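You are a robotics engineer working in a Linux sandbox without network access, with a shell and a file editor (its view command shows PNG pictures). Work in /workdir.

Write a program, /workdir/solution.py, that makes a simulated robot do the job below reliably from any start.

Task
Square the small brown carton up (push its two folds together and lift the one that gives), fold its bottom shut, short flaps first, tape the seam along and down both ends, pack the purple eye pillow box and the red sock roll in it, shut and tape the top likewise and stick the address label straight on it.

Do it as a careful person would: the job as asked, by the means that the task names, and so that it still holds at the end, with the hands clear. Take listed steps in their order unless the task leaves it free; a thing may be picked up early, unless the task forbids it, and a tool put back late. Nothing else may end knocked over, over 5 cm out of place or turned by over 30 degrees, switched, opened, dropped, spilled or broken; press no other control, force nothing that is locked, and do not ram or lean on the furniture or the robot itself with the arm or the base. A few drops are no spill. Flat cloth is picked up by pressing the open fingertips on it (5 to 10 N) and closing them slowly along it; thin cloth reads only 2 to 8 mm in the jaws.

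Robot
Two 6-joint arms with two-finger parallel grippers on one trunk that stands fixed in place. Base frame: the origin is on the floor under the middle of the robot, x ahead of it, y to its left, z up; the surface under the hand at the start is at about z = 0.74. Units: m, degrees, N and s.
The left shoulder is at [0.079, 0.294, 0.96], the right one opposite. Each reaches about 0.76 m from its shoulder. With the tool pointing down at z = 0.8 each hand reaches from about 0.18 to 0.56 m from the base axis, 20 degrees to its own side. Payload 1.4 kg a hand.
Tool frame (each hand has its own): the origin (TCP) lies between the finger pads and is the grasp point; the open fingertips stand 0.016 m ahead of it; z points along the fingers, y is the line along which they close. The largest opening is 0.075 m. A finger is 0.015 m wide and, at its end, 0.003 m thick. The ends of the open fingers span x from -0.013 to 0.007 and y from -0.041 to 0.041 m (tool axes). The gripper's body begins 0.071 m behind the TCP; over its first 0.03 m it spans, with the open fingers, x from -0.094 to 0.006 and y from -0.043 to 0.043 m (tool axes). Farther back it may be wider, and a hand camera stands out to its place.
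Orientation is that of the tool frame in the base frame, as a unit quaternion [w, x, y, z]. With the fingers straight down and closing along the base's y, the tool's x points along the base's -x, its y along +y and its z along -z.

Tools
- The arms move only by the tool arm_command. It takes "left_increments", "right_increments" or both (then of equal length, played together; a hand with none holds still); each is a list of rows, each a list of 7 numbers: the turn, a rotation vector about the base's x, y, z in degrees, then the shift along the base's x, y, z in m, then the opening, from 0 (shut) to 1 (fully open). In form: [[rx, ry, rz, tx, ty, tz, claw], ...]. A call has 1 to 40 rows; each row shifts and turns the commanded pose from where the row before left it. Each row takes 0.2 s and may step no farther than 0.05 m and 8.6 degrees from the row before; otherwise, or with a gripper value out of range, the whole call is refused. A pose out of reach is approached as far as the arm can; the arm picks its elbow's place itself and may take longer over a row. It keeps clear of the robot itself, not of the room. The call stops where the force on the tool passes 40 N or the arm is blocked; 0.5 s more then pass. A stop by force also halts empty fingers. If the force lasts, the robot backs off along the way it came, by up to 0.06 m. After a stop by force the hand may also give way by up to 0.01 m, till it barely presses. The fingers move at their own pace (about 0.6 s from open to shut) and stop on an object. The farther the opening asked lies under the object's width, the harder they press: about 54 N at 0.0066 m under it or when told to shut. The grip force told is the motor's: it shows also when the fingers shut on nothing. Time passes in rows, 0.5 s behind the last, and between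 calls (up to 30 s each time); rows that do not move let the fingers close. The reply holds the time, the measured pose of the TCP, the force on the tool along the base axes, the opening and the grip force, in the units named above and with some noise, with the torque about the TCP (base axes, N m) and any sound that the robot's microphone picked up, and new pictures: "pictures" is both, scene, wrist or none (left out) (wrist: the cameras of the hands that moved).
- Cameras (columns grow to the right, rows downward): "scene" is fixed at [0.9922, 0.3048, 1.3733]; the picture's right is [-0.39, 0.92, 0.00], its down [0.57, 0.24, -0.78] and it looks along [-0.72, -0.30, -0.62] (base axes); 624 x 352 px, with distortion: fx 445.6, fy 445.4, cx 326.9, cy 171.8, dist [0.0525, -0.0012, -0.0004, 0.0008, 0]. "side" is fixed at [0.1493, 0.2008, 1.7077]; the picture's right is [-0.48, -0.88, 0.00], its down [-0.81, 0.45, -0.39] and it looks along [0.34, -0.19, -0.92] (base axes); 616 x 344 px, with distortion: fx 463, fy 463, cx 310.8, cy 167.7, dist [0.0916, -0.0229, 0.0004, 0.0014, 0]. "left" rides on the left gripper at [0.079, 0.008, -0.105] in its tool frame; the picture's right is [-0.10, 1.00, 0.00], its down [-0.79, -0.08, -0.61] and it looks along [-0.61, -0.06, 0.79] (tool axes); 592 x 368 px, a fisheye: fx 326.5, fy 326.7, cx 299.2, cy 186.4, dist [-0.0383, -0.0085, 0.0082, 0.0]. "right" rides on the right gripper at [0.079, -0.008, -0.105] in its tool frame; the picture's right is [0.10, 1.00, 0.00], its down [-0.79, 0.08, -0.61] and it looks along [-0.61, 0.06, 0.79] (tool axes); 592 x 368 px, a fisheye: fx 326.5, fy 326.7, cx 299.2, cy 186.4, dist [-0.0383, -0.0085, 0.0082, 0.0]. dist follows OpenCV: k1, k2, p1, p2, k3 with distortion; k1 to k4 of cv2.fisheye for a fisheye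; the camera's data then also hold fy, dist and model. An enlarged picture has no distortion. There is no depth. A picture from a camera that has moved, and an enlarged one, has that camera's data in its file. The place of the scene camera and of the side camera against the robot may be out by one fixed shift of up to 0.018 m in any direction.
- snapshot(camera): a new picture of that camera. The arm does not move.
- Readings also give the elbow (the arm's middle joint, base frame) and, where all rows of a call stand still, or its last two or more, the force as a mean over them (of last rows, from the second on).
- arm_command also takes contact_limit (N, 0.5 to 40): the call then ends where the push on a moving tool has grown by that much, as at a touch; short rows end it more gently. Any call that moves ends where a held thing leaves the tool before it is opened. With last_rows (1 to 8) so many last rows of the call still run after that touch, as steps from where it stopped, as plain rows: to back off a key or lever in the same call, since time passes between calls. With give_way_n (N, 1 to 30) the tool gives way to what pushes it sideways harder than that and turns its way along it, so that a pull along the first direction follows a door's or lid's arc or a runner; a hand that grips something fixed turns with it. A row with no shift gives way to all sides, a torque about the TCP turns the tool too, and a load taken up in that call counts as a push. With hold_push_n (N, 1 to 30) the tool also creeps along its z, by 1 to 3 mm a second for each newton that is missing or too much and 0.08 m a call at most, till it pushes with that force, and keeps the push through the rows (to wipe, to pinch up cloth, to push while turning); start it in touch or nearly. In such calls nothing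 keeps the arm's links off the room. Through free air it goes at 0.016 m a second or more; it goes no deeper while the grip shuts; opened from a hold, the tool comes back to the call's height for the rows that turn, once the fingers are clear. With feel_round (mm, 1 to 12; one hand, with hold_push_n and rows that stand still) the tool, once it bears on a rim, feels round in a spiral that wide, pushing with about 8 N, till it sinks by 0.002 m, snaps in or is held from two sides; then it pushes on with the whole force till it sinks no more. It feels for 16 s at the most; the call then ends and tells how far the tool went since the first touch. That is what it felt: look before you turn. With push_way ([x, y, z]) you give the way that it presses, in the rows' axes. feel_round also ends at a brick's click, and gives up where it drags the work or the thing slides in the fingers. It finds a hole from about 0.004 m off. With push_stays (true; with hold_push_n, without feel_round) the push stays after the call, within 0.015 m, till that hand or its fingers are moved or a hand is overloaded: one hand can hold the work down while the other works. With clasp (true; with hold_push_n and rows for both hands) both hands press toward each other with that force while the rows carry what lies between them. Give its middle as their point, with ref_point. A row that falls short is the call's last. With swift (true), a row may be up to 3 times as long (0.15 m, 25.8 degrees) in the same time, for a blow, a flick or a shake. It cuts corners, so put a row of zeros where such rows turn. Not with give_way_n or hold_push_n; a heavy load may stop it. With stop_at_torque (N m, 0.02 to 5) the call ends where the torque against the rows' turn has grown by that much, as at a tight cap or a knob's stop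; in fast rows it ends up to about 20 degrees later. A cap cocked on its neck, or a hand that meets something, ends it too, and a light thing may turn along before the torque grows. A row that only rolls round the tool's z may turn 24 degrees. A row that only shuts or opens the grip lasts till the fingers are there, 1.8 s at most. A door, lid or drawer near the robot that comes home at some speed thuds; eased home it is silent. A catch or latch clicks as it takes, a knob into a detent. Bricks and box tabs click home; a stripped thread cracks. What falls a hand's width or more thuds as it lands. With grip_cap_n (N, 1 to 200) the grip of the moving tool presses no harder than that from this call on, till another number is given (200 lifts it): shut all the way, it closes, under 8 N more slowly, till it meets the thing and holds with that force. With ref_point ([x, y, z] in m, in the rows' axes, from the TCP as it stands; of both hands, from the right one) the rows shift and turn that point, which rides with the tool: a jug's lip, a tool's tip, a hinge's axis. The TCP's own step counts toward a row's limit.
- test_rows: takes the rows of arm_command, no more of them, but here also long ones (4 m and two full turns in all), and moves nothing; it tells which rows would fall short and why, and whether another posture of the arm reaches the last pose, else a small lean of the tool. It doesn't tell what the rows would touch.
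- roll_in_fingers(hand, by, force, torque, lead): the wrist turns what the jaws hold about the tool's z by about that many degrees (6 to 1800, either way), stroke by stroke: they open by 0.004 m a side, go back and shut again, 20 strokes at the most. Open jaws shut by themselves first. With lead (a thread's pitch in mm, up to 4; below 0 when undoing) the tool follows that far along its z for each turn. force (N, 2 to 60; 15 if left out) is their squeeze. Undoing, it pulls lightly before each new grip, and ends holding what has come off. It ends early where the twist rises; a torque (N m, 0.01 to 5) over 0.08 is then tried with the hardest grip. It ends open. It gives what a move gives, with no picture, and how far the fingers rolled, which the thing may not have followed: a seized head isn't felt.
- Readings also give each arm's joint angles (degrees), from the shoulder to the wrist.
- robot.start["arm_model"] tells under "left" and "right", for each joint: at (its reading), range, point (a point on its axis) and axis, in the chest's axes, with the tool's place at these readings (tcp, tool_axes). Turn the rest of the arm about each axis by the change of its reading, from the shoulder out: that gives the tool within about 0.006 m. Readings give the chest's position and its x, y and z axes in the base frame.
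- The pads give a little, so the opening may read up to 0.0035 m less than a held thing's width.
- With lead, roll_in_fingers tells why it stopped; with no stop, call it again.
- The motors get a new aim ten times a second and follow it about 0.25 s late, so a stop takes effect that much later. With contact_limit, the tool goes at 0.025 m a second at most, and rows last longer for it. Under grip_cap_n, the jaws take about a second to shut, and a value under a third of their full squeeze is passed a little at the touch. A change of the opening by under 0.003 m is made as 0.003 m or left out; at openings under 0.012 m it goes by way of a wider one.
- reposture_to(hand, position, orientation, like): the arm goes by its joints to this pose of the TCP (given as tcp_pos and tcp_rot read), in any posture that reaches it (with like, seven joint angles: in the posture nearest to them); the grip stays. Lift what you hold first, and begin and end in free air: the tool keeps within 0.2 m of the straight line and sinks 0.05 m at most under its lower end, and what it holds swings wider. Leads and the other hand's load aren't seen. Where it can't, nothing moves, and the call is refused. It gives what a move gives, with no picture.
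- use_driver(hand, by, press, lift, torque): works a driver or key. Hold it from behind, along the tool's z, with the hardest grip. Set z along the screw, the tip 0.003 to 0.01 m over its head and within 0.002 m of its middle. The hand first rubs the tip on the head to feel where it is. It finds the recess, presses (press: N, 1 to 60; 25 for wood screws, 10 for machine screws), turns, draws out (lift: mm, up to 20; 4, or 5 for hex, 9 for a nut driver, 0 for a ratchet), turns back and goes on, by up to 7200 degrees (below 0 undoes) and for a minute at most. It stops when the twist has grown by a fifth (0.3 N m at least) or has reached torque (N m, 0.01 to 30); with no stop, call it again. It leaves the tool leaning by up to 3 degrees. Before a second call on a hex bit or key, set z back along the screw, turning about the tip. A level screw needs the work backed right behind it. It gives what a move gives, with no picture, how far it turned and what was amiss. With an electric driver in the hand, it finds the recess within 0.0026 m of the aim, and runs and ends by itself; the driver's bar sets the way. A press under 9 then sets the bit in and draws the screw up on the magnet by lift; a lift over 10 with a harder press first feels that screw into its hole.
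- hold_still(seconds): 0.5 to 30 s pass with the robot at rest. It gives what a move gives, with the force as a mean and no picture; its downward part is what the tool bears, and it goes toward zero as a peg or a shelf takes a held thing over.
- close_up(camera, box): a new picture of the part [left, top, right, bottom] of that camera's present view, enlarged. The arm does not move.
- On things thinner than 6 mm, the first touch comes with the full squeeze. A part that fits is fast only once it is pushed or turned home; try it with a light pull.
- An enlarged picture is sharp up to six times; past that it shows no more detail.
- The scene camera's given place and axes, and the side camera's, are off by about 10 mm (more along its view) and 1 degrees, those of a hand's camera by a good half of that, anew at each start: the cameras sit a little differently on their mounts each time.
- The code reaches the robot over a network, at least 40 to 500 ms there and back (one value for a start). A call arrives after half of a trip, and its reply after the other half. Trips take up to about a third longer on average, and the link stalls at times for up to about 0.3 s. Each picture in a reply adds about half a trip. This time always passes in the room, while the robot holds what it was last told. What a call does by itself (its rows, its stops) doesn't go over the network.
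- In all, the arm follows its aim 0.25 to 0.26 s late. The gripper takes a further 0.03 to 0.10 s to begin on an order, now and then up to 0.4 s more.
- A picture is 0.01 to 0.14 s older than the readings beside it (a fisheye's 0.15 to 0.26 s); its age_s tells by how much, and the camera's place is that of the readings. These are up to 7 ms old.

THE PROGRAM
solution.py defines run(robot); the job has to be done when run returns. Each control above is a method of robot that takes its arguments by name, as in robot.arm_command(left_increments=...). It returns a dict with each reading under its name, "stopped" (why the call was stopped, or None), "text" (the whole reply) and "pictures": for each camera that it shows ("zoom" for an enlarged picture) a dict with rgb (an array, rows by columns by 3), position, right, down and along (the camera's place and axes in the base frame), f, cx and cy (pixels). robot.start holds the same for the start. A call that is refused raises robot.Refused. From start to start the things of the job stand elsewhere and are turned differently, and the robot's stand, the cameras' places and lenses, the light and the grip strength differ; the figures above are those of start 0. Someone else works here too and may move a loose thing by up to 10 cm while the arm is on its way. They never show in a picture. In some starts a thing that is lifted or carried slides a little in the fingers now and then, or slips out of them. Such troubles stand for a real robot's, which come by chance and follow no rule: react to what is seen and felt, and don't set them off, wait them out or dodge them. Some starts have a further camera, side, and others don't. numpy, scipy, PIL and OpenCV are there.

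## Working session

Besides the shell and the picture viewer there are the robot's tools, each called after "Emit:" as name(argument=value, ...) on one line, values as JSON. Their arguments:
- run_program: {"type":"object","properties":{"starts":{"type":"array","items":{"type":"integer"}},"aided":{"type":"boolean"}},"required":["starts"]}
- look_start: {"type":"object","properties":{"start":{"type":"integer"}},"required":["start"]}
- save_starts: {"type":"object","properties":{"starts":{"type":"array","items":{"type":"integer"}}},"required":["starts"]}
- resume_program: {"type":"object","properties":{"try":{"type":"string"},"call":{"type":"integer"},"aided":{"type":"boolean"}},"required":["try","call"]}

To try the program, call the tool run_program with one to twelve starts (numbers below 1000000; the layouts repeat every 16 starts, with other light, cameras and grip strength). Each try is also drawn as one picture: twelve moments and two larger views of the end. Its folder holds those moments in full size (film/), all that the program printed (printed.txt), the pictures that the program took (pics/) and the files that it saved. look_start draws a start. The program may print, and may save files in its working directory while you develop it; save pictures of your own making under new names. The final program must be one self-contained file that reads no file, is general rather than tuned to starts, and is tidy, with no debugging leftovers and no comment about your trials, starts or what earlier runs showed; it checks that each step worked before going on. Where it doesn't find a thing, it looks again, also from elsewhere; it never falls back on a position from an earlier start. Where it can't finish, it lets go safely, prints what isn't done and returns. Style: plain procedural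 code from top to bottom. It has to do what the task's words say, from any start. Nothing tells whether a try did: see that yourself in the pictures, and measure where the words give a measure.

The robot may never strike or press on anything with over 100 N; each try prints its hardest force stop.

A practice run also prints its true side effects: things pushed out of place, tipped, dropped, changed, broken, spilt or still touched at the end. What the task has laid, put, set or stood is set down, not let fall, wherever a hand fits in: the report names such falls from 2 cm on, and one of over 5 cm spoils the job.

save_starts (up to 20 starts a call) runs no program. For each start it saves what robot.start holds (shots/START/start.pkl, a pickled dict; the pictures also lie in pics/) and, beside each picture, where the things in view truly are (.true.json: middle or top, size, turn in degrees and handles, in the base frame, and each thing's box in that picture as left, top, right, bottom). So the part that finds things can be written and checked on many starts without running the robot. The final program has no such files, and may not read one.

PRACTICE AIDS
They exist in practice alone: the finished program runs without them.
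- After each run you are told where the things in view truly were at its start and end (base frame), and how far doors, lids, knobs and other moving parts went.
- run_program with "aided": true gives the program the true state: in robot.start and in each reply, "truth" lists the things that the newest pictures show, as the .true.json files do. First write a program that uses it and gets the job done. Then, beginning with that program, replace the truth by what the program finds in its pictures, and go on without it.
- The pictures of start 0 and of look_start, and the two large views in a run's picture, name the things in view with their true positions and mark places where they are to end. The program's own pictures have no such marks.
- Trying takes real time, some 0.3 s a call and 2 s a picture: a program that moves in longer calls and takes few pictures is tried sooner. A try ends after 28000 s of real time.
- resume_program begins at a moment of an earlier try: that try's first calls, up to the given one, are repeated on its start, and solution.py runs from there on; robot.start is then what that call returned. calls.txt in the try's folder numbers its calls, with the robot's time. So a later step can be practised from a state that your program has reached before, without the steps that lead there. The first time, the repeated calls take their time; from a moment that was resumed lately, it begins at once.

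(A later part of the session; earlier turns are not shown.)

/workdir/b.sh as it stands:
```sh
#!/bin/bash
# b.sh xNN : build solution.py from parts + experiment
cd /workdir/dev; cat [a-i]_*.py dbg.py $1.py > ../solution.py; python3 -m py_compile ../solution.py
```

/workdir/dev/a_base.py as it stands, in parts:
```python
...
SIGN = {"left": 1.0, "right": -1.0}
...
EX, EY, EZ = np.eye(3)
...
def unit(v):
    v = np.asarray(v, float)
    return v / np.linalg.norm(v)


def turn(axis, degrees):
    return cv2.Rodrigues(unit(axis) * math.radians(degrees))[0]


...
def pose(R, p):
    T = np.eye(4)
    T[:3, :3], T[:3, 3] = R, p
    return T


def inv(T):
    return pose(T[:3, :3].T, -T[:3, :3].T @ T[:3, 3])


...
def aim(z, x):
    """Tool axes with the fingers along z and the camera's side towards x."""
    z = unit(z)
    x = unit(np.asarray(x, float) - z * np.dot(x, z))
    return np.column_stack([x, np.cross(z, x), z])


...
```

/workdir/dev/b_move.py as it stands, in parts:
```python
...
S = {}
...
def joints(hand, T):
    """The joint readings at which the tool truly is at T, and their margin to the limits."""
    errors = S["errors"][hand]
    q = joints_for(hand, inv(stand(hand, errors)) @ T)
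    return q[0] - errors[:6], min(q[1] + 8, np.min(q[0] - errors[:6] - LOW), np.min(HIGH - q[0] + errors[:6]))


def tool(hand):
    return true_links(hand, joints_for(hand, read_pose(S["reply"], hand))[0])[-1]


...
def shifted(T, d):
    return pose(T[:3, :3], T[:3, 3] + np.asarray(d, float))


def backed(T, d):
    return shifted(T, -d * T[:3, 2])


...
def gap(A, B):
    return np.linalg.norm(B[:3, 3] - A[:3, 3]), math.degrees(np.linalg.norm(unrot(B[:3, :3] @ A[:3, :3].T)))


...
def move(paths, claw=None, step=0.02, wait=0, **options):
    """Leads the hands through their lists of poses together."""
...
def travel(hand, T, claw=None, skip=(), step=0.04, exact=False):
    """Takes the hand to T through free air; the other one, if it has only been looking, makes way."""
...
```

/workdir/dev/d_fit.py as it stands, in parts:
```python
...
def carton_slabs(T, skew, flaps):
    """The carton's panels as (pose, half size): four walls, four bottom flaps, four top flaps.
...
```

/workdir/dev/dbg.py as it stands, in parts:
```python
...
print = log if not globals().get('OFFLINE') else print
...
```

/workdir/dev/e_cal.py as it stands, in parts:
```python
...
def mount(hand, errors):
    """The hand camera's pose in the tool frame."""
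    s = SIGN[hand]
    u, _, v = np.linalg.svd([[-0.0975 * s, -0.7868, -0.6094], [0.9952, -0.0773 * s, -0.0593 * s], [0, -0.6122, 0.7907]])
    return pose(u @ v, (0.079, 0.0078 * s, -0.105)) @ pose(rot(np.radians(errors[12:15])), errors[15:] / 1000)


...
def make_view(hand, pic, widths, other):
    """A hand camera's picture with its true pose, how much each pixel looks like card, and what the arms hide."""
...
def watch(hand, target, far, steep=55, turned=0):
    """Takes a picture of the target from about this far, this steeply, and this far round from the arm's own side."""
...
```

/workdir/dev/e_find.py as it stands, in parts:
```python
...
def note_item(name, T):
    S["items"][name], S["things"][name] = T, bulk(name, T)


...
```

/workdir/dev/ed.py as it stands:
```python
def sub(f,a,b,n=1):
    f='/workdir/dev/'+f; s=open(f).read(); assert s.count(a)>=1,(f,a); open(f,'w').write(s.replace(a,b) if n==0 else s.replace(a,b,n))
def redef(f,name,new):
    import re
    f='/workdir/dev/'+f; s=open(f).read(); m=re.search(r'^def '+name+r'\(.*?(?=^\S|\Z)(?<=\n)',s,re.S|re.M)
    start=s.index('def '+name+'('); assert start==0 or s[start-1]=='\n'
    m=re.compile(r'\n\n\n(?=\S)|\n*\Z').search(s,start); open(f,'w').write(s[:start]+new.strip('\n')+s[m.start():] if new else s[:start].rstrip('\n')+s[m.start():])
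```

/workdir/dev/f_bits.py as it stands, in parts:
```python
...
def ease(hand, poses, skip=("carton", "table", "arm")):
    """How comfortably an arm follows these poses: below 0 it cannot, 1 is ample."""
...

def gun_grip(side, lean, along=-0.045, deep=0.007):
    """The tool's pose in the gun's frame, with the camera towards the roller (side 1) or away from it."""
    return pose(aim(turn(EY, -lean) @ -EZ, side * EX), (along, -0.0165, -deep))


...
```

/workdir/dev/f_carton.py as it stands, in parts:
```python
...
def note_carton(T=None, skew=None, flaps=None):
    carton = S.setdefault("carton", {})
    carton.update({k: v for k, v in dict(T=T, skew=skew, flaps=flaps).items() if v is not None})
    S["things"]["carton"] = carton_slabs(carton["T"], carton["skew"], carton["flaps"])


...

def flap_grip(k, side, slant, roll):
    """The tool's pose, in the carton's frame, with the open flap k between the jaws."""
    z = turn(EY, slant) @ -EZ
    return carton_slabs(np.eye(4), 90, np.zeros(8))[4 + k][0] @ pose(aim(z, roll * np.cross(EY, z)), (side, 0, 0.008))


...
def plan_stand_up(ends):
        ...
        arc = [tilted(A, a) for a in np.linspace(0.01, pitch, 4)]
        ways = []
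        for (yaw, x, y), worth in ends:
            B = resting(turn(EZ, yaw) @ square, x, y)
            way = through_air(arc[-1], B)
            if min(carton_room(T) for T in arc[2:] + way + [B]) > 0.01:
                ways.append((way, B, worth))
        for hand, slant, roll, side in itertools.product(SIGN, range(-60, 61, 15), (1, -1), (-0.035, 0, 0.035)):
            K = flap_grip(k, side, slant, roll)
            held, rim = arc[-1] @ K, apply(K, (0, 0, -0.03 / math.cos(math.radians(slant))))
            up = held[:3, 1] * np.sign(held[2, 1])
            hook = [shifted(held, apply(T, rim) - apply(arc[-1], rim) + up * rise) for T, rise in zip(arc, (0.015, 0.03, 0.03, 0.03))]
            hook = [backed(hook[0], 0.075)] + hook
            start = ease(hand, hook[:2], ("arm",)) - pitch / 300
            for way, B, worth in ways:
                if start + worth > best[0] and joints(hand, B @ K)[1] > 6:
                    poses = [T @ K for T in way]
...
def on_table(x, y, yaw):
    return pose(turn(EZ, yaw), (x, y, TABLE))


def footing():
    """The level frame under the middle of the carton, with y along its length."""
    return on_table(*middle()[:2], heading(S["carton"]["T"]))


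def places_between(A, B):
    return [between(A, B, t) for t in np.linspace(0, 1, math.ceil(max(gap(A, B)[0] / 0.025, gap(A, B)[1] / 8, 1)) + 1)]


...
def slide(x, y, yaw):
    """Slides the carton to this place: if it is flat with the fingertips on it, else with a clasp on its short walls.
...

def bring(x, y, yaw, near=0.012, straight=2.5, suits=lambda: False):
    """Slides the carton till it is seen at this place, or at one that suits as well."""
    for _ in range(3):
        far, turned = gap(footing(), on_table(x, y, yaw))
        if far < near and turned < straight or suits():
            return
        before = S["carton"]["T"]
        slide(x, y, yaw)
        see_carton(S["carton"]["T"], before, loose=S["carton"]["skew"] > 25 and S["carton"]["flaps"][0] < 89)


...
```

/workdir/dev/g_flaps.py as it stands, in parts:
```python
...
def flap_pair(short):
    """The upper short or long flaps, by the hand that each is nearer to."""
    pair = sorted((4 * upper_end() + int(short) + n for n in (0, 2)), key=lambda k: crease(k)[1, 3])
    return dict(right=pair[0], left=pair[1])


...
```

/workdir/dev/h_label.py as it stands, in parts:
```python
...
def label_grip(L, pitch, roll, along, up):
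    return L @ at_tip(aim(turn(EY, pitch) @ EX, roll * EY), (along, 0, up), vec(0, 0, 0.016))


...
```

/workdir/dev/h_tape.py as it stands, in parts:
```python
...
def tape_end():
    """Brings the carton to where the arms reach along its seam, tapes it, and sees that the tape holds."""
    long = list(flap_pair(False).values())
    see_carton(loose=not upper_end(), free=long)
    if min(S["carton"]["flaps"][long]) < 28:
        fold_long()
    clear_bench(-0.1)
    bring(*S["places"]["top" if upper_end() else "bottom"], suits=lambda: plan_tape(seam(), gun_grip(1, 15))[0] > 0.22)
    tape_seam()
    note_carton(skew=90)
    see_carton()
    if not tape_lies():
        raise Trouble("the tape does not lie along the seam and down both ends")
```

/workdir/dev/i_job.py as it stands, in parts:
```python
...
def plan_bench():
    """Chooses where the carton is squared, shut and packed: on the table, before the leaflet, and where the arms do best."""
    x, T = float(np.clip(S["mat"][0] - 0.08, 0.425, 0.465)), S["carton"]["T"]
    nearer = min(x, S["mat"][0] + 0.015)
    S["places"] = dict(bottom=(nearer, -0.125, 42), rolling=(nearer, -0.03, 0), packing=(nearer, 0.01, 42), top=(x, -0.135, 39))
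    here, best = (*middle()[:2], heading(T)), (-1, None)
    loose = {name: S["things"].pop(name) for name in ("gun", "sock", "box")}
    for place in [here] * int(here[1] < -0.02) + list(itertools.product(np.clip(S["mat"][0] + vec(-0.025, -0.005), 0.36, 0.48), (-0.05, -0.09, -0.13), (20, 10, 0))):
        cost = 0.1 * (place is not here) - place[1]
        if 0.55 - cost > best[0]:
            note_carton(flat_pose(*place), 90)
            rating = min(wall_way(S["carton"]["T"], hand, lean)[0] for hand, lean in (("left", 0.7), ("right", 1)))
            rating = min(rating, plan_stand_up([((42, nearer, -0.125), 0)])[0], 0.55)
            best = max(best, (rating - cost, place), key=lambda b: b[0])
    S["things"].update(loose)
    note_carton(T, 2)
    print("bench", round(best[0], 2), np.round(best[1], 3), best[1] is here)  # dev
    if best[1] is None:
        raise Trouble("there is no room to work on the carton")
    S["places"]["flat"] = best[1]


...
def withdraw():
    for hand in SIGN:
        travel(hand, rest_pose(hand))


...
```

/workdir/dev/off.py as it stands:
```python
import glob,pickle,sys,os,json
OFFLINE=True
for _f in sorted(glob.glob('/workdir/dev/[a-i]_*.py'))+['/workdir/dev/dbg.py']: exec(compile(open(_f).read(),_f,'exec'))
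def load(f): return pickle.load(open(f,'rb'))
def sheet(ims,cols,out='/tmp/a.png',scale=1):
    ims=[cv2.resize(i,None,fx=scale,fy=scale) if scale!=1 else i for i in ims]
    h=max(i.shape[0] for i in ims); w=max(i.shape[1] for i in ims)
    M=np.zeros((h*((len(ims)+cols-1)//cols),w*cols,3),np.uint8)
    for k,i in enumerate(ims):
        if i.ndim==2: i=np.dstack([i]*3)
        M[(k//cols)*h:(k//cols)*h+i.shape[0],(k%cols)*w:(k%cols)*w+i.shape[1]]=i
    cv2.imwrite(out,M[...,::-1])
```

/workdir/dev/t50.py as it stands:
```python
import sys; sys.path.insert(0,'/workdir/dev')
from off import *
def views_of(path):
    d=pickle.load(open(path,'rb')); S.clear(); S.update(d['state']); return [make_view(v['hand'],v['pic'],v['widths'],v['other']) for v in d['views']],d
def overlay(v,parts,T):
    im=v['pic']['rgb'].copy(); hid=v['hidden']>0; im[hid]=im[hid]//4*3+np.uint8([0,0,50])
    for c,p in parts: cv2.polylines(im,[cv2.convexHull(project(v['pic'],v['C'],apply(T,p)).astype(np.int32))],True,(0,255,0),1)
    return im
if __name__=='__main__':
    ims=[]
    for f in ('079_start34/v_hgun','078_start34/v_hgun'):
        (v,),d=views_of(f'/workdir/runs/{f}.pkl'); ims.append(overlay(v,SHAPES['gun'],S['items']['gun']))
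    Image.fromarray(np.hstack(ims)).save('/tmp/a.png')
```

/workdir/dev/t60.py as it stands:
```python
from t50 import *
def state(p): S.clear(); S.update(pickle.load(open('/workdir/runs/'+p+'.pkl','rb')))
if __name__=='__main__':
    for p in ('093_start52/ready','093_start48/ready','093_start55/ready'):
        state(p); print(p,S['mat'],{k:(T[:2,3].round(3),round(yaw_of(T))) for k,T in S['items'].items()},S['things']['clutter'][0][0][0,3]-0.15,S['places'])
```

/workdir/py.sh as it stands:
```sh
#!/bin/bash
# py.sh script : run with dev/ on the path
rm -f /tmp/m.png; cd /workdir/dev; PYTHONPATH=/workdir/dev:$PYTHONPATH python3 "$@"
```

```bash
cd /workdir; for f in runs/11[05]_start*/log.txt; do grep -B1 -A1 "^stand up" $f | grep -v "^--" | cut -c1-72 | awk -v f=${f:5:12} '{printf "%s | ", $0} NR%3==0{print f}' | sed -e 's/see t [0-9]* mid//g' -e 's/ sh [0-9.]* \[[^|]*|/ |/g'; done | cut -c1-220
```

```text
4  [0.445 0.043 0.818] hd 20.8 sk 93.1 |  | stand up 0.65 left (-30, 1, -0.035, 26) [ 0.428  -0.1     0.8668] | 5  [ 0.41  -0.078  0.867] hd 42.9 sk 83.0 | 110_start81/
7  [0.388 0.083 0.818] hd 9.6 sk 91.7 | o | stand up 0.31 left (-30, 1, -0.035, 34) [ 0.425  -0.125   0.8668] | 8  [ 0.415 -0.117  0.867] hd 41.6 sk 80.6 | 110_start83/
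4  [0.453 0.046 0.818] hd 15.6 sk 91.7 |  | stand up 0.4 left (-45, 1, 0, 34) [ 0.465  -0.125   0.8668] | 5  [ 0.47  -0.131  0.867] hd 42.9 sk 87.3 | 110_start85/
5  [0.446 0.05  0.818] hd 18.7 sk 92.0 |  | stand up 0.45 left (-45, 1, 0, 26) [ 0.464  -0.125   0.8668] | 6  [ 0.463 -0.122  0.867] hd 41.6 sk 87.4 | 110_start87/
4  [0.404 0.041 0.818] hd 16.2 sk 90.6 |  | stand up 0.56 left (-30, 1, -0.035, 34) [ 0.425  -0.1     0.8668] | 5  [ 0.418 -0.096  0.867] hd 44.1 sk 77.7 | 110_start88/
21  [ 0.465 -0.039  0.819] hd 4.9 sk 90.0 | stand up 0.95 left (30, -1, 0, 26) [0.425  0.01   0.7925] | 22  [0.42  0.011 0.792] hd 41.4 sk 90.0 | 110_start88/
4  [0.392 0.07  0.818] hd 8.4 sk 91.9 | o | stand up 0.36 left (-30, 1, -0.035, 34) [ 0.425  -0.125   0.8668] | 5  [ 0.418 -0.115  0.867] hd 43.4 sk 85.3 | 110_start89/
4  [0.394 0.028 0.818] hd 16.5 sk 92.5 |  | stand up 0.6 left (-30, 1, -0.035, 34) [ 0.425  -0.125   0.8668] | 5  [ 0.415 -0.116  0.867] hd 41.0 sk 74.1 | 110_start90/
23  [ 0.46  -0.029  0.818] hd 3.2 sk 90.0 | stand up 0.94 left (30, -1, 0, 26) [0.425  0.01   0.7925] | 24  [0.421 0.012 0.792] hd 40.7 sk 90.0 | | 110_start90/
4  [0.436 0.049 0.818] hd 14.6 sk 92.0 |  | stand up 0.61 left (-30, 1, -0.035, 26) [ 0.425  -0.125   0.8668] | 5  [ 0.414 -0.116  0.867] hd 44.2 sk 81.6 | 110_start91/
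3  [0.466 0.151 0.818] hd 20.1 sk 91.1 |  | stand up -1 None None False | RETRY t 266 call 148 no hand can stand the carton up ['open_carton', 'st | 110_start92/
== trouble1 148 | stand up -1 None None False | RETRY t 272 call 150 no hand can stand the carton up ['open_carton', 'st | 110_start92/
== trouble2 150 | stand up -1 None None False | RETRY t 276 call 154 no hand can stand the carton up ['open_carton', 'st | 110_start92/
== trouble3 154 | stand up -1 None None False | RETRY t 280 call 158 no hand can stand the carton up ['open_carton', 'st | 110_start92/
3  [0.392 0.063 0.818] hd 20.0 sk 91.7 |  | stand up 0.56 left (-30, 1, -0.035, 34) [ 0.425  -0.125   0.8668] | 4  [ 0.415 -0.12   0.867] hd 41.7 sk 81.4 | 110_start93/
4  [0.393 0.072 0.818] hd 6.9 sk 93.1 | o | stand up 0.29 left (-30, 1, -0.035, 34) [ 0.425  -0.125   0.8668] | 5  [ 0.415 -0.113  0.867] hd 42.2 sk 82.0 | 110_start94/
12  [ 0.455 -0.031  0.818] hd 2.9 sk 90.0 | stand up 0.95 left (15, -1, 0.035, 26) [0.425  0.01   0.7925] | 13  [0.428 0.014 0.792] hd 42.6 sk 90.0 | | 110_start94/
4  [ 0.397 -0.012  0.818] hd -2.7 sk 91.3 | stand up 0.25 left (-30, 1, -0.035, 26) [ 0.411  -0.125   0.8668] | 5  [ 0.397 -0.109  0.867] hd 42.0 sk 81.8 | 110_start95/
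4  [0.409 0.055 0.818] hd 17.9 sk 92.1 |  | stand up 0.56 left (-30, 1, -0.035, 34) [ 0.425  -0.1     0.8668] | 5  [ 0.424 -0.092  0.867] hd 44.3 sk 86.4 | 115_start100
12  [ 0.452 -0.031  0.819] hd 4.4 sk 90.0 | stand up 0.94 left (30, -1, 0, 26) [0.425  0.01   0.7925] | 13  [0.425 0.011 0.792] hd 42.0 sk 90.0 | | 115_start100
4  [0.451 0.063 0.818] hd 16.4 sk 91.9 |  | stand up 0.34 left (-45, 1, 0, 34) [ 0.464  -0.125   0.8668] | 5  [ 0.468 -0.134  0.867] hd 43.4 sk 86.7 | 115_start101
13  [ 0.485 -0.031  0.818] hd 3.4 sk 90.0 | stand up 0.97 left (30, -1, 0, 18) [0.464  0.01   0.7925] | 14  [0.466 0.011 0.792] hd 41.8 sk 90.0 | | 115_start101
4  [0.396 0.064 0.818] hd 10.4 sk 92.2 |  | stand up 0.55 left (-30, 1, -0.035, 34) [ 0.425  -0.125   0.8668] | 5  [ 0.432 -0.124  0.867] hd 43.3 sk 79.3 | 115_start102
5  [0.449 0.06  0.818] hd 17.3 sk 92.4 |  | stand up 0.34 left (-45, 1, 0, 26) [ 0.464  -0.125   0.8668] | 6  [ 0.46  -0.127  0.867] hd 43.1 sk 88.3 | 115_start103
13  [ 0.485 -0.031  0.818] hd 4.3 sk 90.0 | stand up 0.97 left (30, -1, 0, 18) [0.464  0.01   0.7925] | 14  [0.47  0.008 0.792] hd 41.8 sk 90.0 | | 115_start103
5  [0.446 0.053 0.818] hd 17.6 sk 92.5 |  | stand up 0.68 left (-30, 1, -0.035, 26) [ 0.425  -0.1     0.8668] | 6  [ 0.405 -0.074  0.867] hd 41.9 sk 83.7 | 115_start108
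3  [0.391 0.066 0.818] hd 19.6 sk 92.4 |  | stand up 0.6 left (-30, 1, -0.035, 34) [ 0.425  -0.125   0.8668] | 4  [ 0.415 -0.119  0.867] hd 42.5 sk 81.9 | 115_start109
12  [ 0.449 -0.036  0.818] hd 7.6 sk 90.0 | stand up 0.95 left (30, -1, 0, 26) [0.425  0.01   0.7925] | 13  [0.427 0.007 0.792] hd 42.4 sk 90.0 | | 115_start109
4  [0.377 0.069 0.818] hd 16.1 sk 92.4 |  | stand up 0.17 left (-45, 1, 0, 34) [ 0.425  -0.125   0.8668] | 5  [ 0.427 -0.13   0.867] hd 42.3 sk 88.2 | 115_start110
12  [ 0.449 -0.029  0.818] hd 6.9 sk 90.0 | stand up 0.95 left (30, -1, 0, 26) [0.425  0.01   0.7925] | 13  [0.425 0.006 0.792] hd 42.9 sk 90.0 | | 115_start110
4  [ 0.394 -0.016  0.818] hd -3.1 sk 92.4 | stand up 0.19 left (-30, 1, -0.035, 26) [ 0.411  -0.125   0.8668] | 5  [ 0.402 -0.112  0.867] hd 41.9 sk 84.3 | 115_start111
13  [ 0.474 -0.035  0.818] hd 5.7 sk 90.0 | stand up 0.97 left (30, -1, 0, 18) [0.411  0.01   0.7925] | 14  [0.412 0.012 0.792] hd 42.3 sk 90.0 | | 115_start111
4  [0.405 0.049 0.818] hd 16.5 sk 91.6 |  | stand up 0.56 left (-30, 1, -0.035, 34) [ 0.425  -0.1     0.8668] | 5  [ 0.42  -0.094  0.867] hd 43.7 sk 84.5 | 115_start96/
12  [ 0.452 -0.037  0.818] hd 6.2 sk 90.0 | stand up 0.95 left (30, -1, 0, 26) [0.425  0.01   0.7925] | 13  [0.428 0.008 0.792] hd 43.4 sk 90.0 | | 115_start96/
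4  [0.438 0.055 0.818] hd 20.2 sk 92.0 |  | stand up 0.57 left (-30, 1, -0.035, 34) [ 0.425  -0.1     0.8668] | 5  [ 0.416 -0.092  0.867] hd 44.4 sk 81.7 | 115_start97/
12  [ 0.471 -0.03   0.819] hd 5.0 sk 90.0 | stand up 0.97 left (30, -1, 0, 18) [0.425  0.01   0.7925] | 13  [0.421 0.014 0.792] hd 40.8 sk 90.0 | | 115_start97/
4  [0.384 0.064 0.818] hd 18.0 sk 91.6 |  | stand up 0.4 left (-45, 1, 0, 34) [ 0.425  -0.125   0.8668] | 5  [ 0.421 -0.127  0.867] hd 42.1 sk 88.1 | 115_start98/
13  [ 0.455 -0.038  0.818] hd 3.1 sk 90.0 | stand up 0.95 left (15, -1, 0.035, 26) [0.425  0.01   0.7925] | 14  [0.407 0.025 0.792] hd 43.7 sk 90.0 | | 115_start98/
5  [0.386 0.06  0.818] hd 8.9 sk 92.1 | o | stand up 0.39 left (-30, 1, -0.035, 34) [ 0.425  -0.125   0.8668] | 6  [ 0.419 -0.119  0.867] hd 41.5 sk 88.6 | 115_start99/
13  [ 0.454 -0.029  0.818] hd 6.7 sk 90.0 | stand up 0.95 left (30, -1, 0, 26) [0.425  0.01   0.7925] | 14  [0.431 0.007 0.792] hd 42.1 sk 90.0 | | 115_start99/
```

```bash
cd /workdir; cat > /tmp/o8.py <<'E'
from t60 import *
state('115_start102/trouble3'); G=S['items']['gun']; T=G@gun_grip(1,15); M=tool('right')
print((M-T)[:3,3]*1000, gap(M,T), S['reply']['right_wrist_force'], S['reply']['right_grip_width'], S['errors']['right'].round(1), S['errors']['left'].round(1))
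print(S['reply']['text'][:900])
for k in (10,11):
    d=pickle.load(open(f'/workdir/runs/115_start102/v_h{k}gun.pkl','rb')); S.clear(); S.update(d['state']); w=d['views'][0]; v=make_view(w['hand'],w['pic'],w['widths'],w['other'])
    print(k,((v['T']-S['goal']['right'])[:3,3]*1000).round(1),gap(v['T'],S['goal']['right']),S['lead']['right'].round(1),v['q'].round())
E
./py.sh /tmp/o8.py; grep -h "took gun" runs/115_*/log.txt | awk '{print $4,$5,$6,$7,$8}' | tr '\n' ';'; grep -hE "^== ready|^place" runs/115_*/log.txt | grep place | cut -c1-80; sed -n 110,267p dev/e_cal.py
```

```text
[ 2.0288 -0.5676  0.7766] (np.float64(0.002245273220370629), 0.6327305121560572) [0.1, -1.3, -0.3] 0.0218 [ 1.4 -0.   0.7 -3.   0.2  0.2 -0.7 -0.7  0.1 -9.   0.1 -1.4 -0.2  0.4  0.4 -2.5 -1.1 -7.1] [-0.8  1.1  0.3  5.  -0.1 -0.4  0.5 -0.9  0.1  9.1 -0.2 -3.5 -0.5  0.3  0.4  4.6 -5.8  6.3]
time: 759.8
left_tcp_pos: [0.3946, -0.0981, 0.9547]
left_tcp_rot: [0.317, 0.37, 0.86, -0.151]
left_wrist_force: [-0.6, 0.8, 0.7]
left_mean force: [0.12, -0.58, 4.53]
left_moment: [0.01, -0.04, 0.01]
left_grip_width: 0.045
left_finger_force: 0.1
left_joint angles: [49.9, 28.1, 0.0, 82.0, 28.7, 90.7, 3.0]
left_elbow: [0.153, 0.1889, 1.1931]
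right_tcp_pos: [0.4619, -0.511, 0.7595]
right_tcp_rot: [-0.079, 0.902, 0.408, 0.114]
right_wrist_force: [0.1, -1.3, -0.3]
right_mean force: [0.56, -1.55, 2.67]
right_moment: [0.08, -0.19, -0.02]
right_grip_width: 0.0218
right_finger_force: 59.3
right_joint angles: [-38.9, 55.0, 0.0, 79.8, 47.5, 74.2, 92.2]
right_elbow: [0.2439, -0.4482, 1.1109]
right joints allow a turn about the tool's z of: [20.0, -220.0]
chest position: [-0.0001, -0.0, 0.96]
chest axes: [[1.0, 0.0, 0.0001], [0.0, 1.0, 0.0], [-0.0001, 0.0, 1.0]]
stops so far: 1, the hardest at 40 N
st
10 [ 1.1 -0.4  0.1] (np.float64(0.0011520232567197514), 0.17589744053121611) [-0.   0.3 -0.5  0.2 -0.1 -0. ] [-41.  48.  75.  59.  75.  90.]
11 [ 1.4 -1.8  2.3] (np.float64(0.0032622836604815305), 0.3661869152439778) [-0.   0.3 -0.5  0.2 -0.1 -0. ] [-39.  55.  79.  48.  75.  92.]
0.0218 [0. 0. 0.] ;0.0218 [-0.5 0. 3.5] ;0.0218 [0. 0. 0.5] ;0.0218 [0. 0. 0.] ;0.022 [0. 0. 0.] ;0.022 [0.5 0. 1.5] ;0.022 [0. 0. 4.] ;0.022 [0. 0. 3.5] ;0.022 [0. 0. 0.] ;0.0218 [0. 0. 0.] ;0.0218 [0. 0. 6.5] ;0.0218 [2. 0. 4.5] ;0.0218 [0. 0. 5.] ;0.0218 [0. 0. 0.] ;0.0218 [0. 0. 0.] ;0.0218 [1. 0. 2.5] ;0.0218 [0. 0. 2.] ;0.0218 [0. 0. 0.] ;0.0218 [0. 0. 0.] ;0.0218 [0. 0. 0.] ;0.0219 [-1. 0. -0.5] ;0.0219 [-3. 0. 1.] ;0.0218 [0. 0. 0.] ;0.0217 [0. 0. 0.] ;0.022 [0. 0. 0.] ;0.022 [ 1. 0. -4.];0.0217 [0. 0. 0.] ;0.0218 [0. 0. 0.] ;0.0218 [-0.5 0. 4.5] ;0.0218 [1. 0. 2.] ;0.0218 [0. 0. 0.] ;0.0219 [0. 0. 0.] ;0.0219 [0.5 0. 0. ];0.0219 [3. 0. 1.5] ;0.0219 [1.5 0. 1. ];0.0219 [0. 0. 0.] ;0.0218 [0. 0. 0.] ;0.0219 [0. 0. 6.] ;0.0219 [1. 0. 1.5] ;0.0219 [0. 0. 0.] ;0.0218 [0. 0. 0.] ;0.022 [0. 0. 0.] ;0.022 [0. 0. 5.] ;0.022 [0. 0. 1.] ;0.022 [-2.5 0. 1.5] ;0.022 [-2. 0. 2.] ;0.022 [0. 0. 0.] ;0.0218 [0. 0. 0.] ;0.0218 [ 1. 0. -5.];0.0218 [ 1.5 0.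 -1.5];0.0218 [0. 0. 0.] ;place [ 0.447 -0.06  -0.295] gauge [ 0.007 -0.   ] -0.3 mat [ 0.452 -0.06 ]
place [ 0.474  0.011 -7.894] gauge [-0.     0.007] 0.9 mat [ 0.544 -0.004]
place [ 0.433 -0.003  0.702] gauge [-0.007  0.007] 0.7 mat [ 0.436 -0.004]
place [  0.526   0.098 -19.732] gauge [ 0.002 -0.006] -0.5 mat [0.544 0.084]
place [ 0.51   0.051 20.335] gauge [ 0.009 -0.004] -0.3 mat [0.504 0.084]
place [ 0.428 -0.033 20.571] gauge [0.008 0.002] 0.4 mat [ 0.452 -0.06 ]
place [ 0.394  0.092 -5.369] gauge [-0.     0.005] 0.5 mat [0.444 0.096]
place [ 0.334 -0.042  9.826] gauge [ 0.003 -0.006] -0.5 mat [ 0.396 -0.016]
place [ 0.44  -0.062 -0.288] gauge [-0.    -0.002] -0.3 mat [ 0.444 -0.06 ]
place [  0.477  -0.079 -10.239] gauge [0.012 0.001] -0.3 mat [ 0.504 -0.06 ]
place [0.381 0.058 1.313] gauge [0.    0.004] 0.7 mat [0.444 0.092]
place [  0.391   0.071 -23.385] gauge [-0.007  0.002] 0.5 mat [0.436 0.044]
    return (t[..., 0] < S["brown"].get(view["hand"], (0.3,))[0] - 0.55) & (t[..., 1] < 0.05) & (view["pic"]["rgb"][..., 1] > 35)


def find_flat_carton(views):
    """Learns the card's colour from what lies on the green mat, and finds the flat carton roughly."""
    total, count = 0, 0
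    for view in views:
        green, shown = level_map(view, green_of(view), TABLE)
        green = cv2.morphologyEx(((green > 0.5) & shown).astype(np.uint8), cv2.MORPH_OPEN, np.ones((2, 2)))
        green[:25], green[160:], green[:, :110], green[:, 300:] = 0, 0, 0, 0
        if green.sum() < 300:
            continue
        within = cv2.fillConvexPoly(np.zeros_like(green), cv2.convexHull(cv2.findNonZero(green)), 1) > 0
        colour = level_map(view, view["tint"], TABLE)[0][within & shown & ~grow(green, 3)]
        S["brown"][view["hand"]] = np.median(colour[colour[:, 0] - colour[:, 1] > np.median(colour[:, 0] - colour[:, 1]) - 0.05], 0)
        rate_card(view)
        like, shown = level_map(view, view["like"] * (view["like"] > 0.4), TABLE + 0.01)
        total = total + np.where(grow(within, 16), like - 0.3, -0.1) * shown
        count = count + shown
    if len(S["brown"]) < 2:
        return None
    found = best_rectangle(total / np.maximum(count, 1), (HEIGHT + 2 * FLAP, LENGTH + WIDTH), range(-45, 46, 3))
    return found[1:] if found[0] > 0.25 else None


def find_mat(views):
    """The middle of the green mat that the work is done on."""
    total, count = 0, 0
    for view in views:
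        green, shown = level_map(view, green_of(view), TABLE)
        shown &= level_map(view, view["like"], TABLE)[0] < 0.3
        total, count = total + (green - 0.4) * shown, count + shown
    return vec(*best_rectangle(total / np.maximum(count, 1), (0.32, 0.44), [0], 0.02)[1:3])


def see_fingertips(hand, views):
    """The open fingertips' pixels, from the mean of pictures with changing backgrounds."""
    mean = np.mean([v["pic"]["rgb"][..., :2].mean(2) for v in views], 0).astype(np.float32)
    tips = []
    for u, v in project(views[0]["pic"], mount(hand, np.zeros(18)), FINGERTIPS).astype(int):
        window = mean[v - 55:v + 65, u - 55:u + 55]
        limit = (np.percentile(window[-25:], 15) + np.median(window[:55])) / 2
        dark = (cv2.resize(window, None, fx=4, fy=4, interpolation=cv2.INTER_CUBIC) < limit).astype(np.uint8)
        _, labels, boxes, _ = cv2.connectedComponentsWithStats(cv2.morphologyEx(dark, cv2.MORPH_OPEN, np.ones((5, 5))))
        k = np.bincount(labels[-1][labels[-1] > 0]).argmax()
        top = boxes[k, 1]
        tips.append((u - 55.5 + (np.flatnonzero(labels[top + 6] == k).mean() + 0.5) / 4, v - 55.5 + top / 4))
    return np.array(tips)


def camera_on(view, slabs, reaches):
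    """Where the camera must be for the slabs to lie on the picture, and how firmly that is known."""
    def camera(x):
        return view["C"] @ pose(rot(x[:3]), x[3:])
    x, share = fit_edges([view], lambda x: (slabs, [camera(x)]), np.zeros(6), [0.06] * 3 + [0.015] * 3, reaches)
    C = camera(x)
    edges = find_edges(view, C, slabs, 3)
    if share < 0.5:
        return None
    edges = {k: v[(edges["weight"] > 0) & (np.abs(edges["offset"]) < 1.5)] for k, v in edges.items()}
    r = edge_misses(view, C, slabs, edges)
    J = np.column_stack([(edge_misses(view, C @ pose(rot(d[:3]), d[3:]), slabs, edges) - r) / 1e-5 for d in np.eye(6) * 1e-5])
    doubt = np.linalg.inv(J.T @ J / 8 + np.eye(6)) + np.diag([0.002] * 3 + [0.0007] * 3) ** 2
    return C, np.linalg.cholesky(np.linalg.inv(doubt)).T


def solve_errors(views, tips, place, doubt=(0.03, 0.03, 5)):
    """Fits both arms' errors and the flat carton's place to the cameras' poses against the carton."""
    views = [v for v in views if v.get("against")]

    def misses(x):
        errors = {"left": USUAL + x[:18] * SPREAD, "right": USUAL + x[18:36] * SPREAD}
        carton = flat_pose(*(place + x[36:] * doubt))
        out = [x]
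        for v in views:
            e = errors[v["hand"]]
            E = inv(carton @ v["against"][0]) @ true_links(v["hand"], v["q"], e)[-1] @ mount(v["hand"], e)
            r = v["against"][1] @ np.r_[unrot(E[:3, :3]), E[:3, 3]]
            out.append(r / (1 + r @ r / 30) ** 0.25)
        for h, (pic, pixels) in tips.items():
            out.append((project(pic, mount(h, errors[h]), FINGERTIPS) - pixels).ravel() / 0.7)
        return np.concatenate(out)
    x = least_squares(misses, np.zeros(39), ftol=1e-4).x
    S["errors"] = {"left": USUAL + x[:18] * SPREAD, "right": USUAL + x[18:36] * SPREAD}
    S["goal"] = {h: true_links(h, joints_for(h, S["told"][h])[0] - S["lead"][h] - STICK * S["drag"][h])[-1] for h in SIGN}
    return place + x[36:] * doubt


def viewpoints(hand, target, count, chance):
    """Tool poses in widely differing postures whose camera has the target in the upper middle of its picture."""
    found = []
    while len(found) < 60:
        q = chance.uniform((-15, -25, 35, 0, 35, -105), (70, 65, 150, 82, 145, 105))
        T = links(hand, q)[-1]
        d = apply(inv(T @ mount(hand, np.zeros(18))), target)
        far = np.linalg.norm(d)
        if (0.29 < far < 0.42 and abs(d[0]) < 0.2 * far and -0.33 * far < d[1] < -0.12 * far and d[2] > 0
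                and T[2, 3] > 0.88 and SIGN[hand] * T[1, 3] > -0.12 and clearance(hand, q) > 0.04):
            found.append(q)
    chosen = [joints(hand, S["goal"][hand])[0]]
    for _ in range(count):
        chosen.append(max(found, key=lambda q: min(np.linalg.norm((q - c) * (1, 1, 1, 1, 1, 0.4)) for c in chosen)))
    order = [chosen.pop(0)]
    while chosen:
        order.append(chosen.pop(int(np.argmin([np.abs((q - order[-1]) * (1, 1, 1, 1, 1, 0.6)).max() for q in chosen]))))
    return order[1:]


def rest_pose(hand):
    return links(hand, vec(-25, -25, 125, 55, 90, 0))[-1]


def calibrate(given=None):
    """Looks at the flat carton from many postures to learn each arm's errors; returns the carton's place."""
    S["things"]["leaflet"] = [(pose(turn(EY, 18), (0.645, 0.02, 0.87)), vec(0.04, 0.35, 0.15))]
    S["things"]["clutter"] = [(pose(np.eye(3), (0.5, 0, TABLE)), vec(0.3, 0.8, 0.08))]
    views = []
    for hand, q in (("left", (25, -20, 110, 70, 95, 25)), ("right", (25, -20, 110, 70, 95, 25))):
        travel(hand, links(hand, vec(*q))[-1], 1.0)
    views = [look(hand) for hand in SIGN]
    place = find_flat_carton(views)
    if place is None:
        raise Trouble("the flat carton is not to be seen")
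    place, doubt = np.array(place), (0.03, 0.03, 5)
    if given is not None:
        place, doubt = np.array(given), (0.0003, 0.0003, 0.3)
    chance, tips = np.random.default_rng(1), {}

    def measure(view, reaches):
        carton = flat_pose(*place)
        view["C"] = true_links(view["hand"], view["q"])[-1] @ mount(view["hand"], S["errors"][view["hand"]])
        seen = camera_on(view, carton_slabs(carton, 2, [0] * 8), reaches)
        view["against"] = seen and (inv(carton) @ seen[0], seen[1])

    for view in views:
        measure(view, (48, 36, 24, 16, 10, 6, 4, 3))
    for hand in SIGN:
        travel(OTHER[hand], rest_pose(OTHER[hand]))
        for k, q in enumerate(viewpoints(hand, vec(*place[:2], TABLE), 7, chance)):
            if k in (0, 2, 4):
                place = solve_errors(views, tips, place, doubt)
            travel(hand, true_links(hand, q)[-1])
            views.append(look(hand))
            measure(views[-1], (40, 28, 16, 10, 6, 4, 3))
        own = [v for v in views if v["hand"] == hand]
        tips[hand] = own[0]["pic"], see_fingertips(hand, own)
    place = solve_errors(views, tips, place, doubt)
    for view in views:
        measure(view, (10, 6, 4, 3))
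    place = solve_errors(views, tips, place, doubt)
    S["views"] = views
    for view in views:
        view["C"] = true_links(view["hand"], view["q"])[-1] @ mount(view["hand"], S["errors"][view["hand"]])
    S["mat"] = find_mat(views)
    note_carton(flat_pose(*place), 2, np.zeros(8))
    if min(sum(bool(v["against"]) for v in views if v["hand"] == h) for h in SIGN) < 5:
        raise Trouble("the hands' cameras do not show the carton well enough")
    return place
```

```bash
cd /workdir; cat > /tmp/e1.py <<'E'
from ed import *
sub('i_job.py','top=(x, -0.135, 39)','top=(x, -0.135, 43.5)')
sub('h_tape.py','gun_grip(1, 15))[0] > 0.22','gun_grip(1, 15))[0] > 0.45')
sub('f_bits.py','deep=0.007','deep=0.005')
redef('f_carton.py','flap_grip','''def flap_grip(flap, side, slant, roll):
    """The tool's pose, in the carton's frame, with this open flap between the jaws."""
    z = turn(EY, slant) @ -EZ
    return flap[0] @ pose(aim(z, roll * np.cross(EY, z)), (side, 0, 0.008))
''')
sub('f_carton.py','K = flap_grip(k, side, slant, roll)','K = flap_grip(carton_slabs(np.eye(4), 90, np.zeros(8))[4 + k], side, slant, roll)')
sub('f_carton.py','''def bring(x, y, yaw, near''','''def lift_over(x, y, yaw):
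    """Takes the standing carton by an open long flap and sets it down at this place."""
    A, foot, things, best = S["carton"]["T"], footing(), dict(S["things"]), (-0.3, None, None)
    way = [P @ inv(foot) @ A for P in places_between(foot, on_table(x, y, yaw))]
    way = [A] + [shifted(T, 0.02 * EZ) for T in way] + way[-1:]
    withdraw()
    for k in flap_pair(False).values():
        S["things"]["carton"] = [slab for n, slab in enumerate(things["carton"]) if n != 4 + k]
        for hand, slant, roll in itertools.product(SIGN, range(-45, 46, 15), (1, -1)):
            K = flap_grip(carton_slabs(np.eye(4), S["carton"]["skew"], S["carton"]["flaps"])[4 + k], 0, slant, roll)
            poses = [backed(A @ K, 0.065)] + [T @ K for T in way] + [backed(way[-1] @ K, 0.065)]
            rating = min(ease(hand, poses[:1]), ease(hand, poses[1:], ("carton", "arm")), 0.7) - abs(slant) / 300
            best = max(best, (rating, hand, poses), key=lambda b: b[0])
    S["things"], (rating, hand, poses) = things, best
    print("  lift over", round(rating, 2), hand)  # dev
    if hand is None:
        return slide(x, y, yaw)
    travel(hand, poses[0], 0.6, exact=True)
    move({hand: poses[1]}, step=0.01)
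    move({}, {hand: 0.0}, wait=3, grip_cap_n=200)
    move({hand: poses[2:-1]}, step=0.01, wait=1)
    move({}, {hand: 0.6}, wait=2)
    move({hand: poses[-1]})
    note_carton(way[-1])


def bring(x, y, yaw, near''')
sub('f_carton.py','''    """Slides the carton till it is seen at this place, or at one that suits as well."""''','''    """Moves the carton till it is seen at this place, or at one that suits as well; a clasp would skew it while both ends are open."""''')
sub('f_carton.py','''        before = S["carton"]["T"]
        slide(x, y, yaw)
''','''        before = S["carton"]["T"]
        (lift_over if before[2, 2] < -0.5 and S["carton"]["flaps"][[0, 2]].max() < 20 else slide)(x, y, yaw)
''')
E
./py.sh /tmp/e1.py; cat > /tmp/o9.py <<'E'
from t60 import *
import off
G=off.__dict__
def fake_travel(hand,T,*a,**k): print('travel',hand,joints(hand,T)[0].round(),round(joints(hand,T)[1]),T[:3,3].round(3)); S['goal'][hand]=T
for f in (watch,lift_over): f.__globals__.update(travel=fake_travel,look=lambda h:None,move=lambda *a,**k:None)
state('115_start103/trouble1'); L=S['items']['label']; print(S['things']['clutter'],S['things']['leaflet'])
for dx in (0,0.02,0.05):
    L2=shifted(L,(dx,0,0)); note_item('label',L2)
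    try:
        watch('left',L2[:3,3],0.27,62,0); C=S['goal']['left']@mount('left',S['errors']['left']); d=L2[:3,3]-C[:3,3]; print(np.linalg.norm(d),math.degrees(math.asin(-unit(d)[2])))
    except Trouble as e: print(e)
    S['claw']['left']=0.5
    print([(roll,pitch,round(ease('left',[T,backed(T,0.04)],('label','arm')),2),round(joints('left',T)[1])) for roll in (-1,1) for pitch in (25,35,45) for T in [label_grip(L2,pitch,roll,-0.043,0)]])
for p in ('115_start108/stood','115_start108/trouble1','115_start96/stood'):
    state(p); lift_over(*S['places']['bottom'])
E
./py.sh /tmp/o9.py; grep -A3 -i "feeder" shots/7/pics/*.true.json 2>/dev/null | head -0; python3 - <<'E'
import json,glob
for s in range(16):
    out={}
    for f in glob.glob(f'/workdir/shots/{s}/**/*.true.json',recursive=True):
        d=json.load(open(f)); d=d if isinstance(d,list) else d.get('things',d)
        for t in d:
            if t['name'].endswith('address label'): out['l']=(t['centre'],t['yaw'])
    print(s,out)
E
```

```text
[(array([[1.   , 0.   , 0.   , 0.964],
       [0.   , 1.   , 0.   , 0.084],
       [0.   , 0.   , 1.   , 0.74 ],
       [0.   , 0.   , 0.   , 1.   ]]), array([0.15, 0.7 , 0.15]))] [(array([[ 0.9397,  0.    ,  0.342 ,  0.779 ],
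       [ 0.    ,  1.    ,  0.    ,  0.134 ],
       [-0.342 ,  0.    ,  0.9397,  0.873 ],
       [ 0.    ,  0.    ,  0.    ,  1.    ]]), array([0.012, 0.28 , 0.145]))]
travel left [-15.  44.  62.  42.  91.   3.] 42 [0.592 0.438 0.918]
0.2700000000000001 31.99999999999999
[(-1, 25, np.float64(1.04), 40), (-1, 35, np.float64(1.04), 42), (-1, 45, np.float64(1.04), 44), (1, 25, np.float64(0.87), 21), (1, 35, np.float64(0.8), 20), (1, 45, np.float64(0.75), 19)]
travel left [-15.  50.  51.  47.  91.   3.] 31 [0.611 0.439 0.918]
0.27 32.0
[(-1, 25, np.float64(1.04), 39), (-1, 35, np.float64(1.04), 42), (-1, 45, np.float64(1.04), 44), (1, 25, np.float64(0.89), 22), (1, 35, np.float64(0.82), 20), (1, 45, np.float64(0.78), 20)]
travel left [-14.  49.  48.  51.  91.   3.] 28 [0.608 0.432 0.939]
0.31 32.00000000000001
[(-1, 25, np.float64(1.04), 38), (-1, 35, np.float64(1.04), 41), (-1, 45, 1.04, 38), (1, 25, np.float64(0.91), 22), (1, 35, np.float64(0.85), 21), (1, 45, np.float64(0.81), 20)]
travel left [-25. -24. 124.  58.  91.   3.] 30 [0.261 0.394 0.979]
travel right [-25. -26. 125.  55.  87.  -2.] 33 [ 0.261 -0.394  0.979]
  lift over 0.55 left
travel left [58. 10. 94. 33. 97. 11.] 55 [ 0.312 -0.085  1.009]
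travel left [-25. -24. 124.  58.  91.   3.] 30 [0.261 0.394 0.979]
travel right [-25. -26. 125.  55.  87.  -2.] 33 [ 0.261 -0.394  0.979]
  lift over 0.55 left
travel left [ 49.  26.  72.  44. 113.  29.] 44 [ 0.427 -0.054  1.009]
travel left [-25. -23. 123.  57.  90.   1.] 31 [0.261 0.394 0.979]
travel right [-25. -26. 124.  55.  91.  -1.] 33 [ 0.261 -0.394  0.979]
  lift over 0.55 left
travel left [57. 18. 84. 34. 97. 10.] 54 [ 0.329 -0.109  1.009]
0 {'l': ([0.52, 0.305, 0.815], -90.0)}
1 {'l': ([0.576, 0.331, 0.815], -94.0)}
2 {'l': ([0.5, 0.439, 0.815], -105.0)}
3 {'l': ([0.542, 0.448, 0.815], -113.0)}
4 {'l': ([0.52, 0.305, 0.815], -90.0)}
5 {'l': ([0.526, 0.343, 0.815], -80.0)}
6 {'l': ([0.52, 0.355, 0.815], -90.0)}
7 {'l': ([0.683, 0.474, 0.815], -86.0)}
8 {'l': ([0.482, 0.315, 0.815], -78.0)}
9 {'l': ([0.502, 0.436, 0.815], -90.0)}
10 {'l': ([0.452, 0.282, 0.815], -86.0)}
11 {'l': ([0.517, 0.366, 0.815], -100.0)}
12 {'l': ([0.598, 0.485, 0.815], -102.0)}
13 {'l': ([0.481, 0.314, 0.815], -119.0)}
14 {'l': ([0.56, 0.48, 0.815], -79.0)}
15 {'l': ([0.463, 0.344, 0.815], -108.0)}
```

```bash
cd /workdir; ./b.sh x50; echo STOP=7 >> solution.py; python3 -c "import ast;ast.parse(open('solution.py').read())"
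```

```text
(no output)
```

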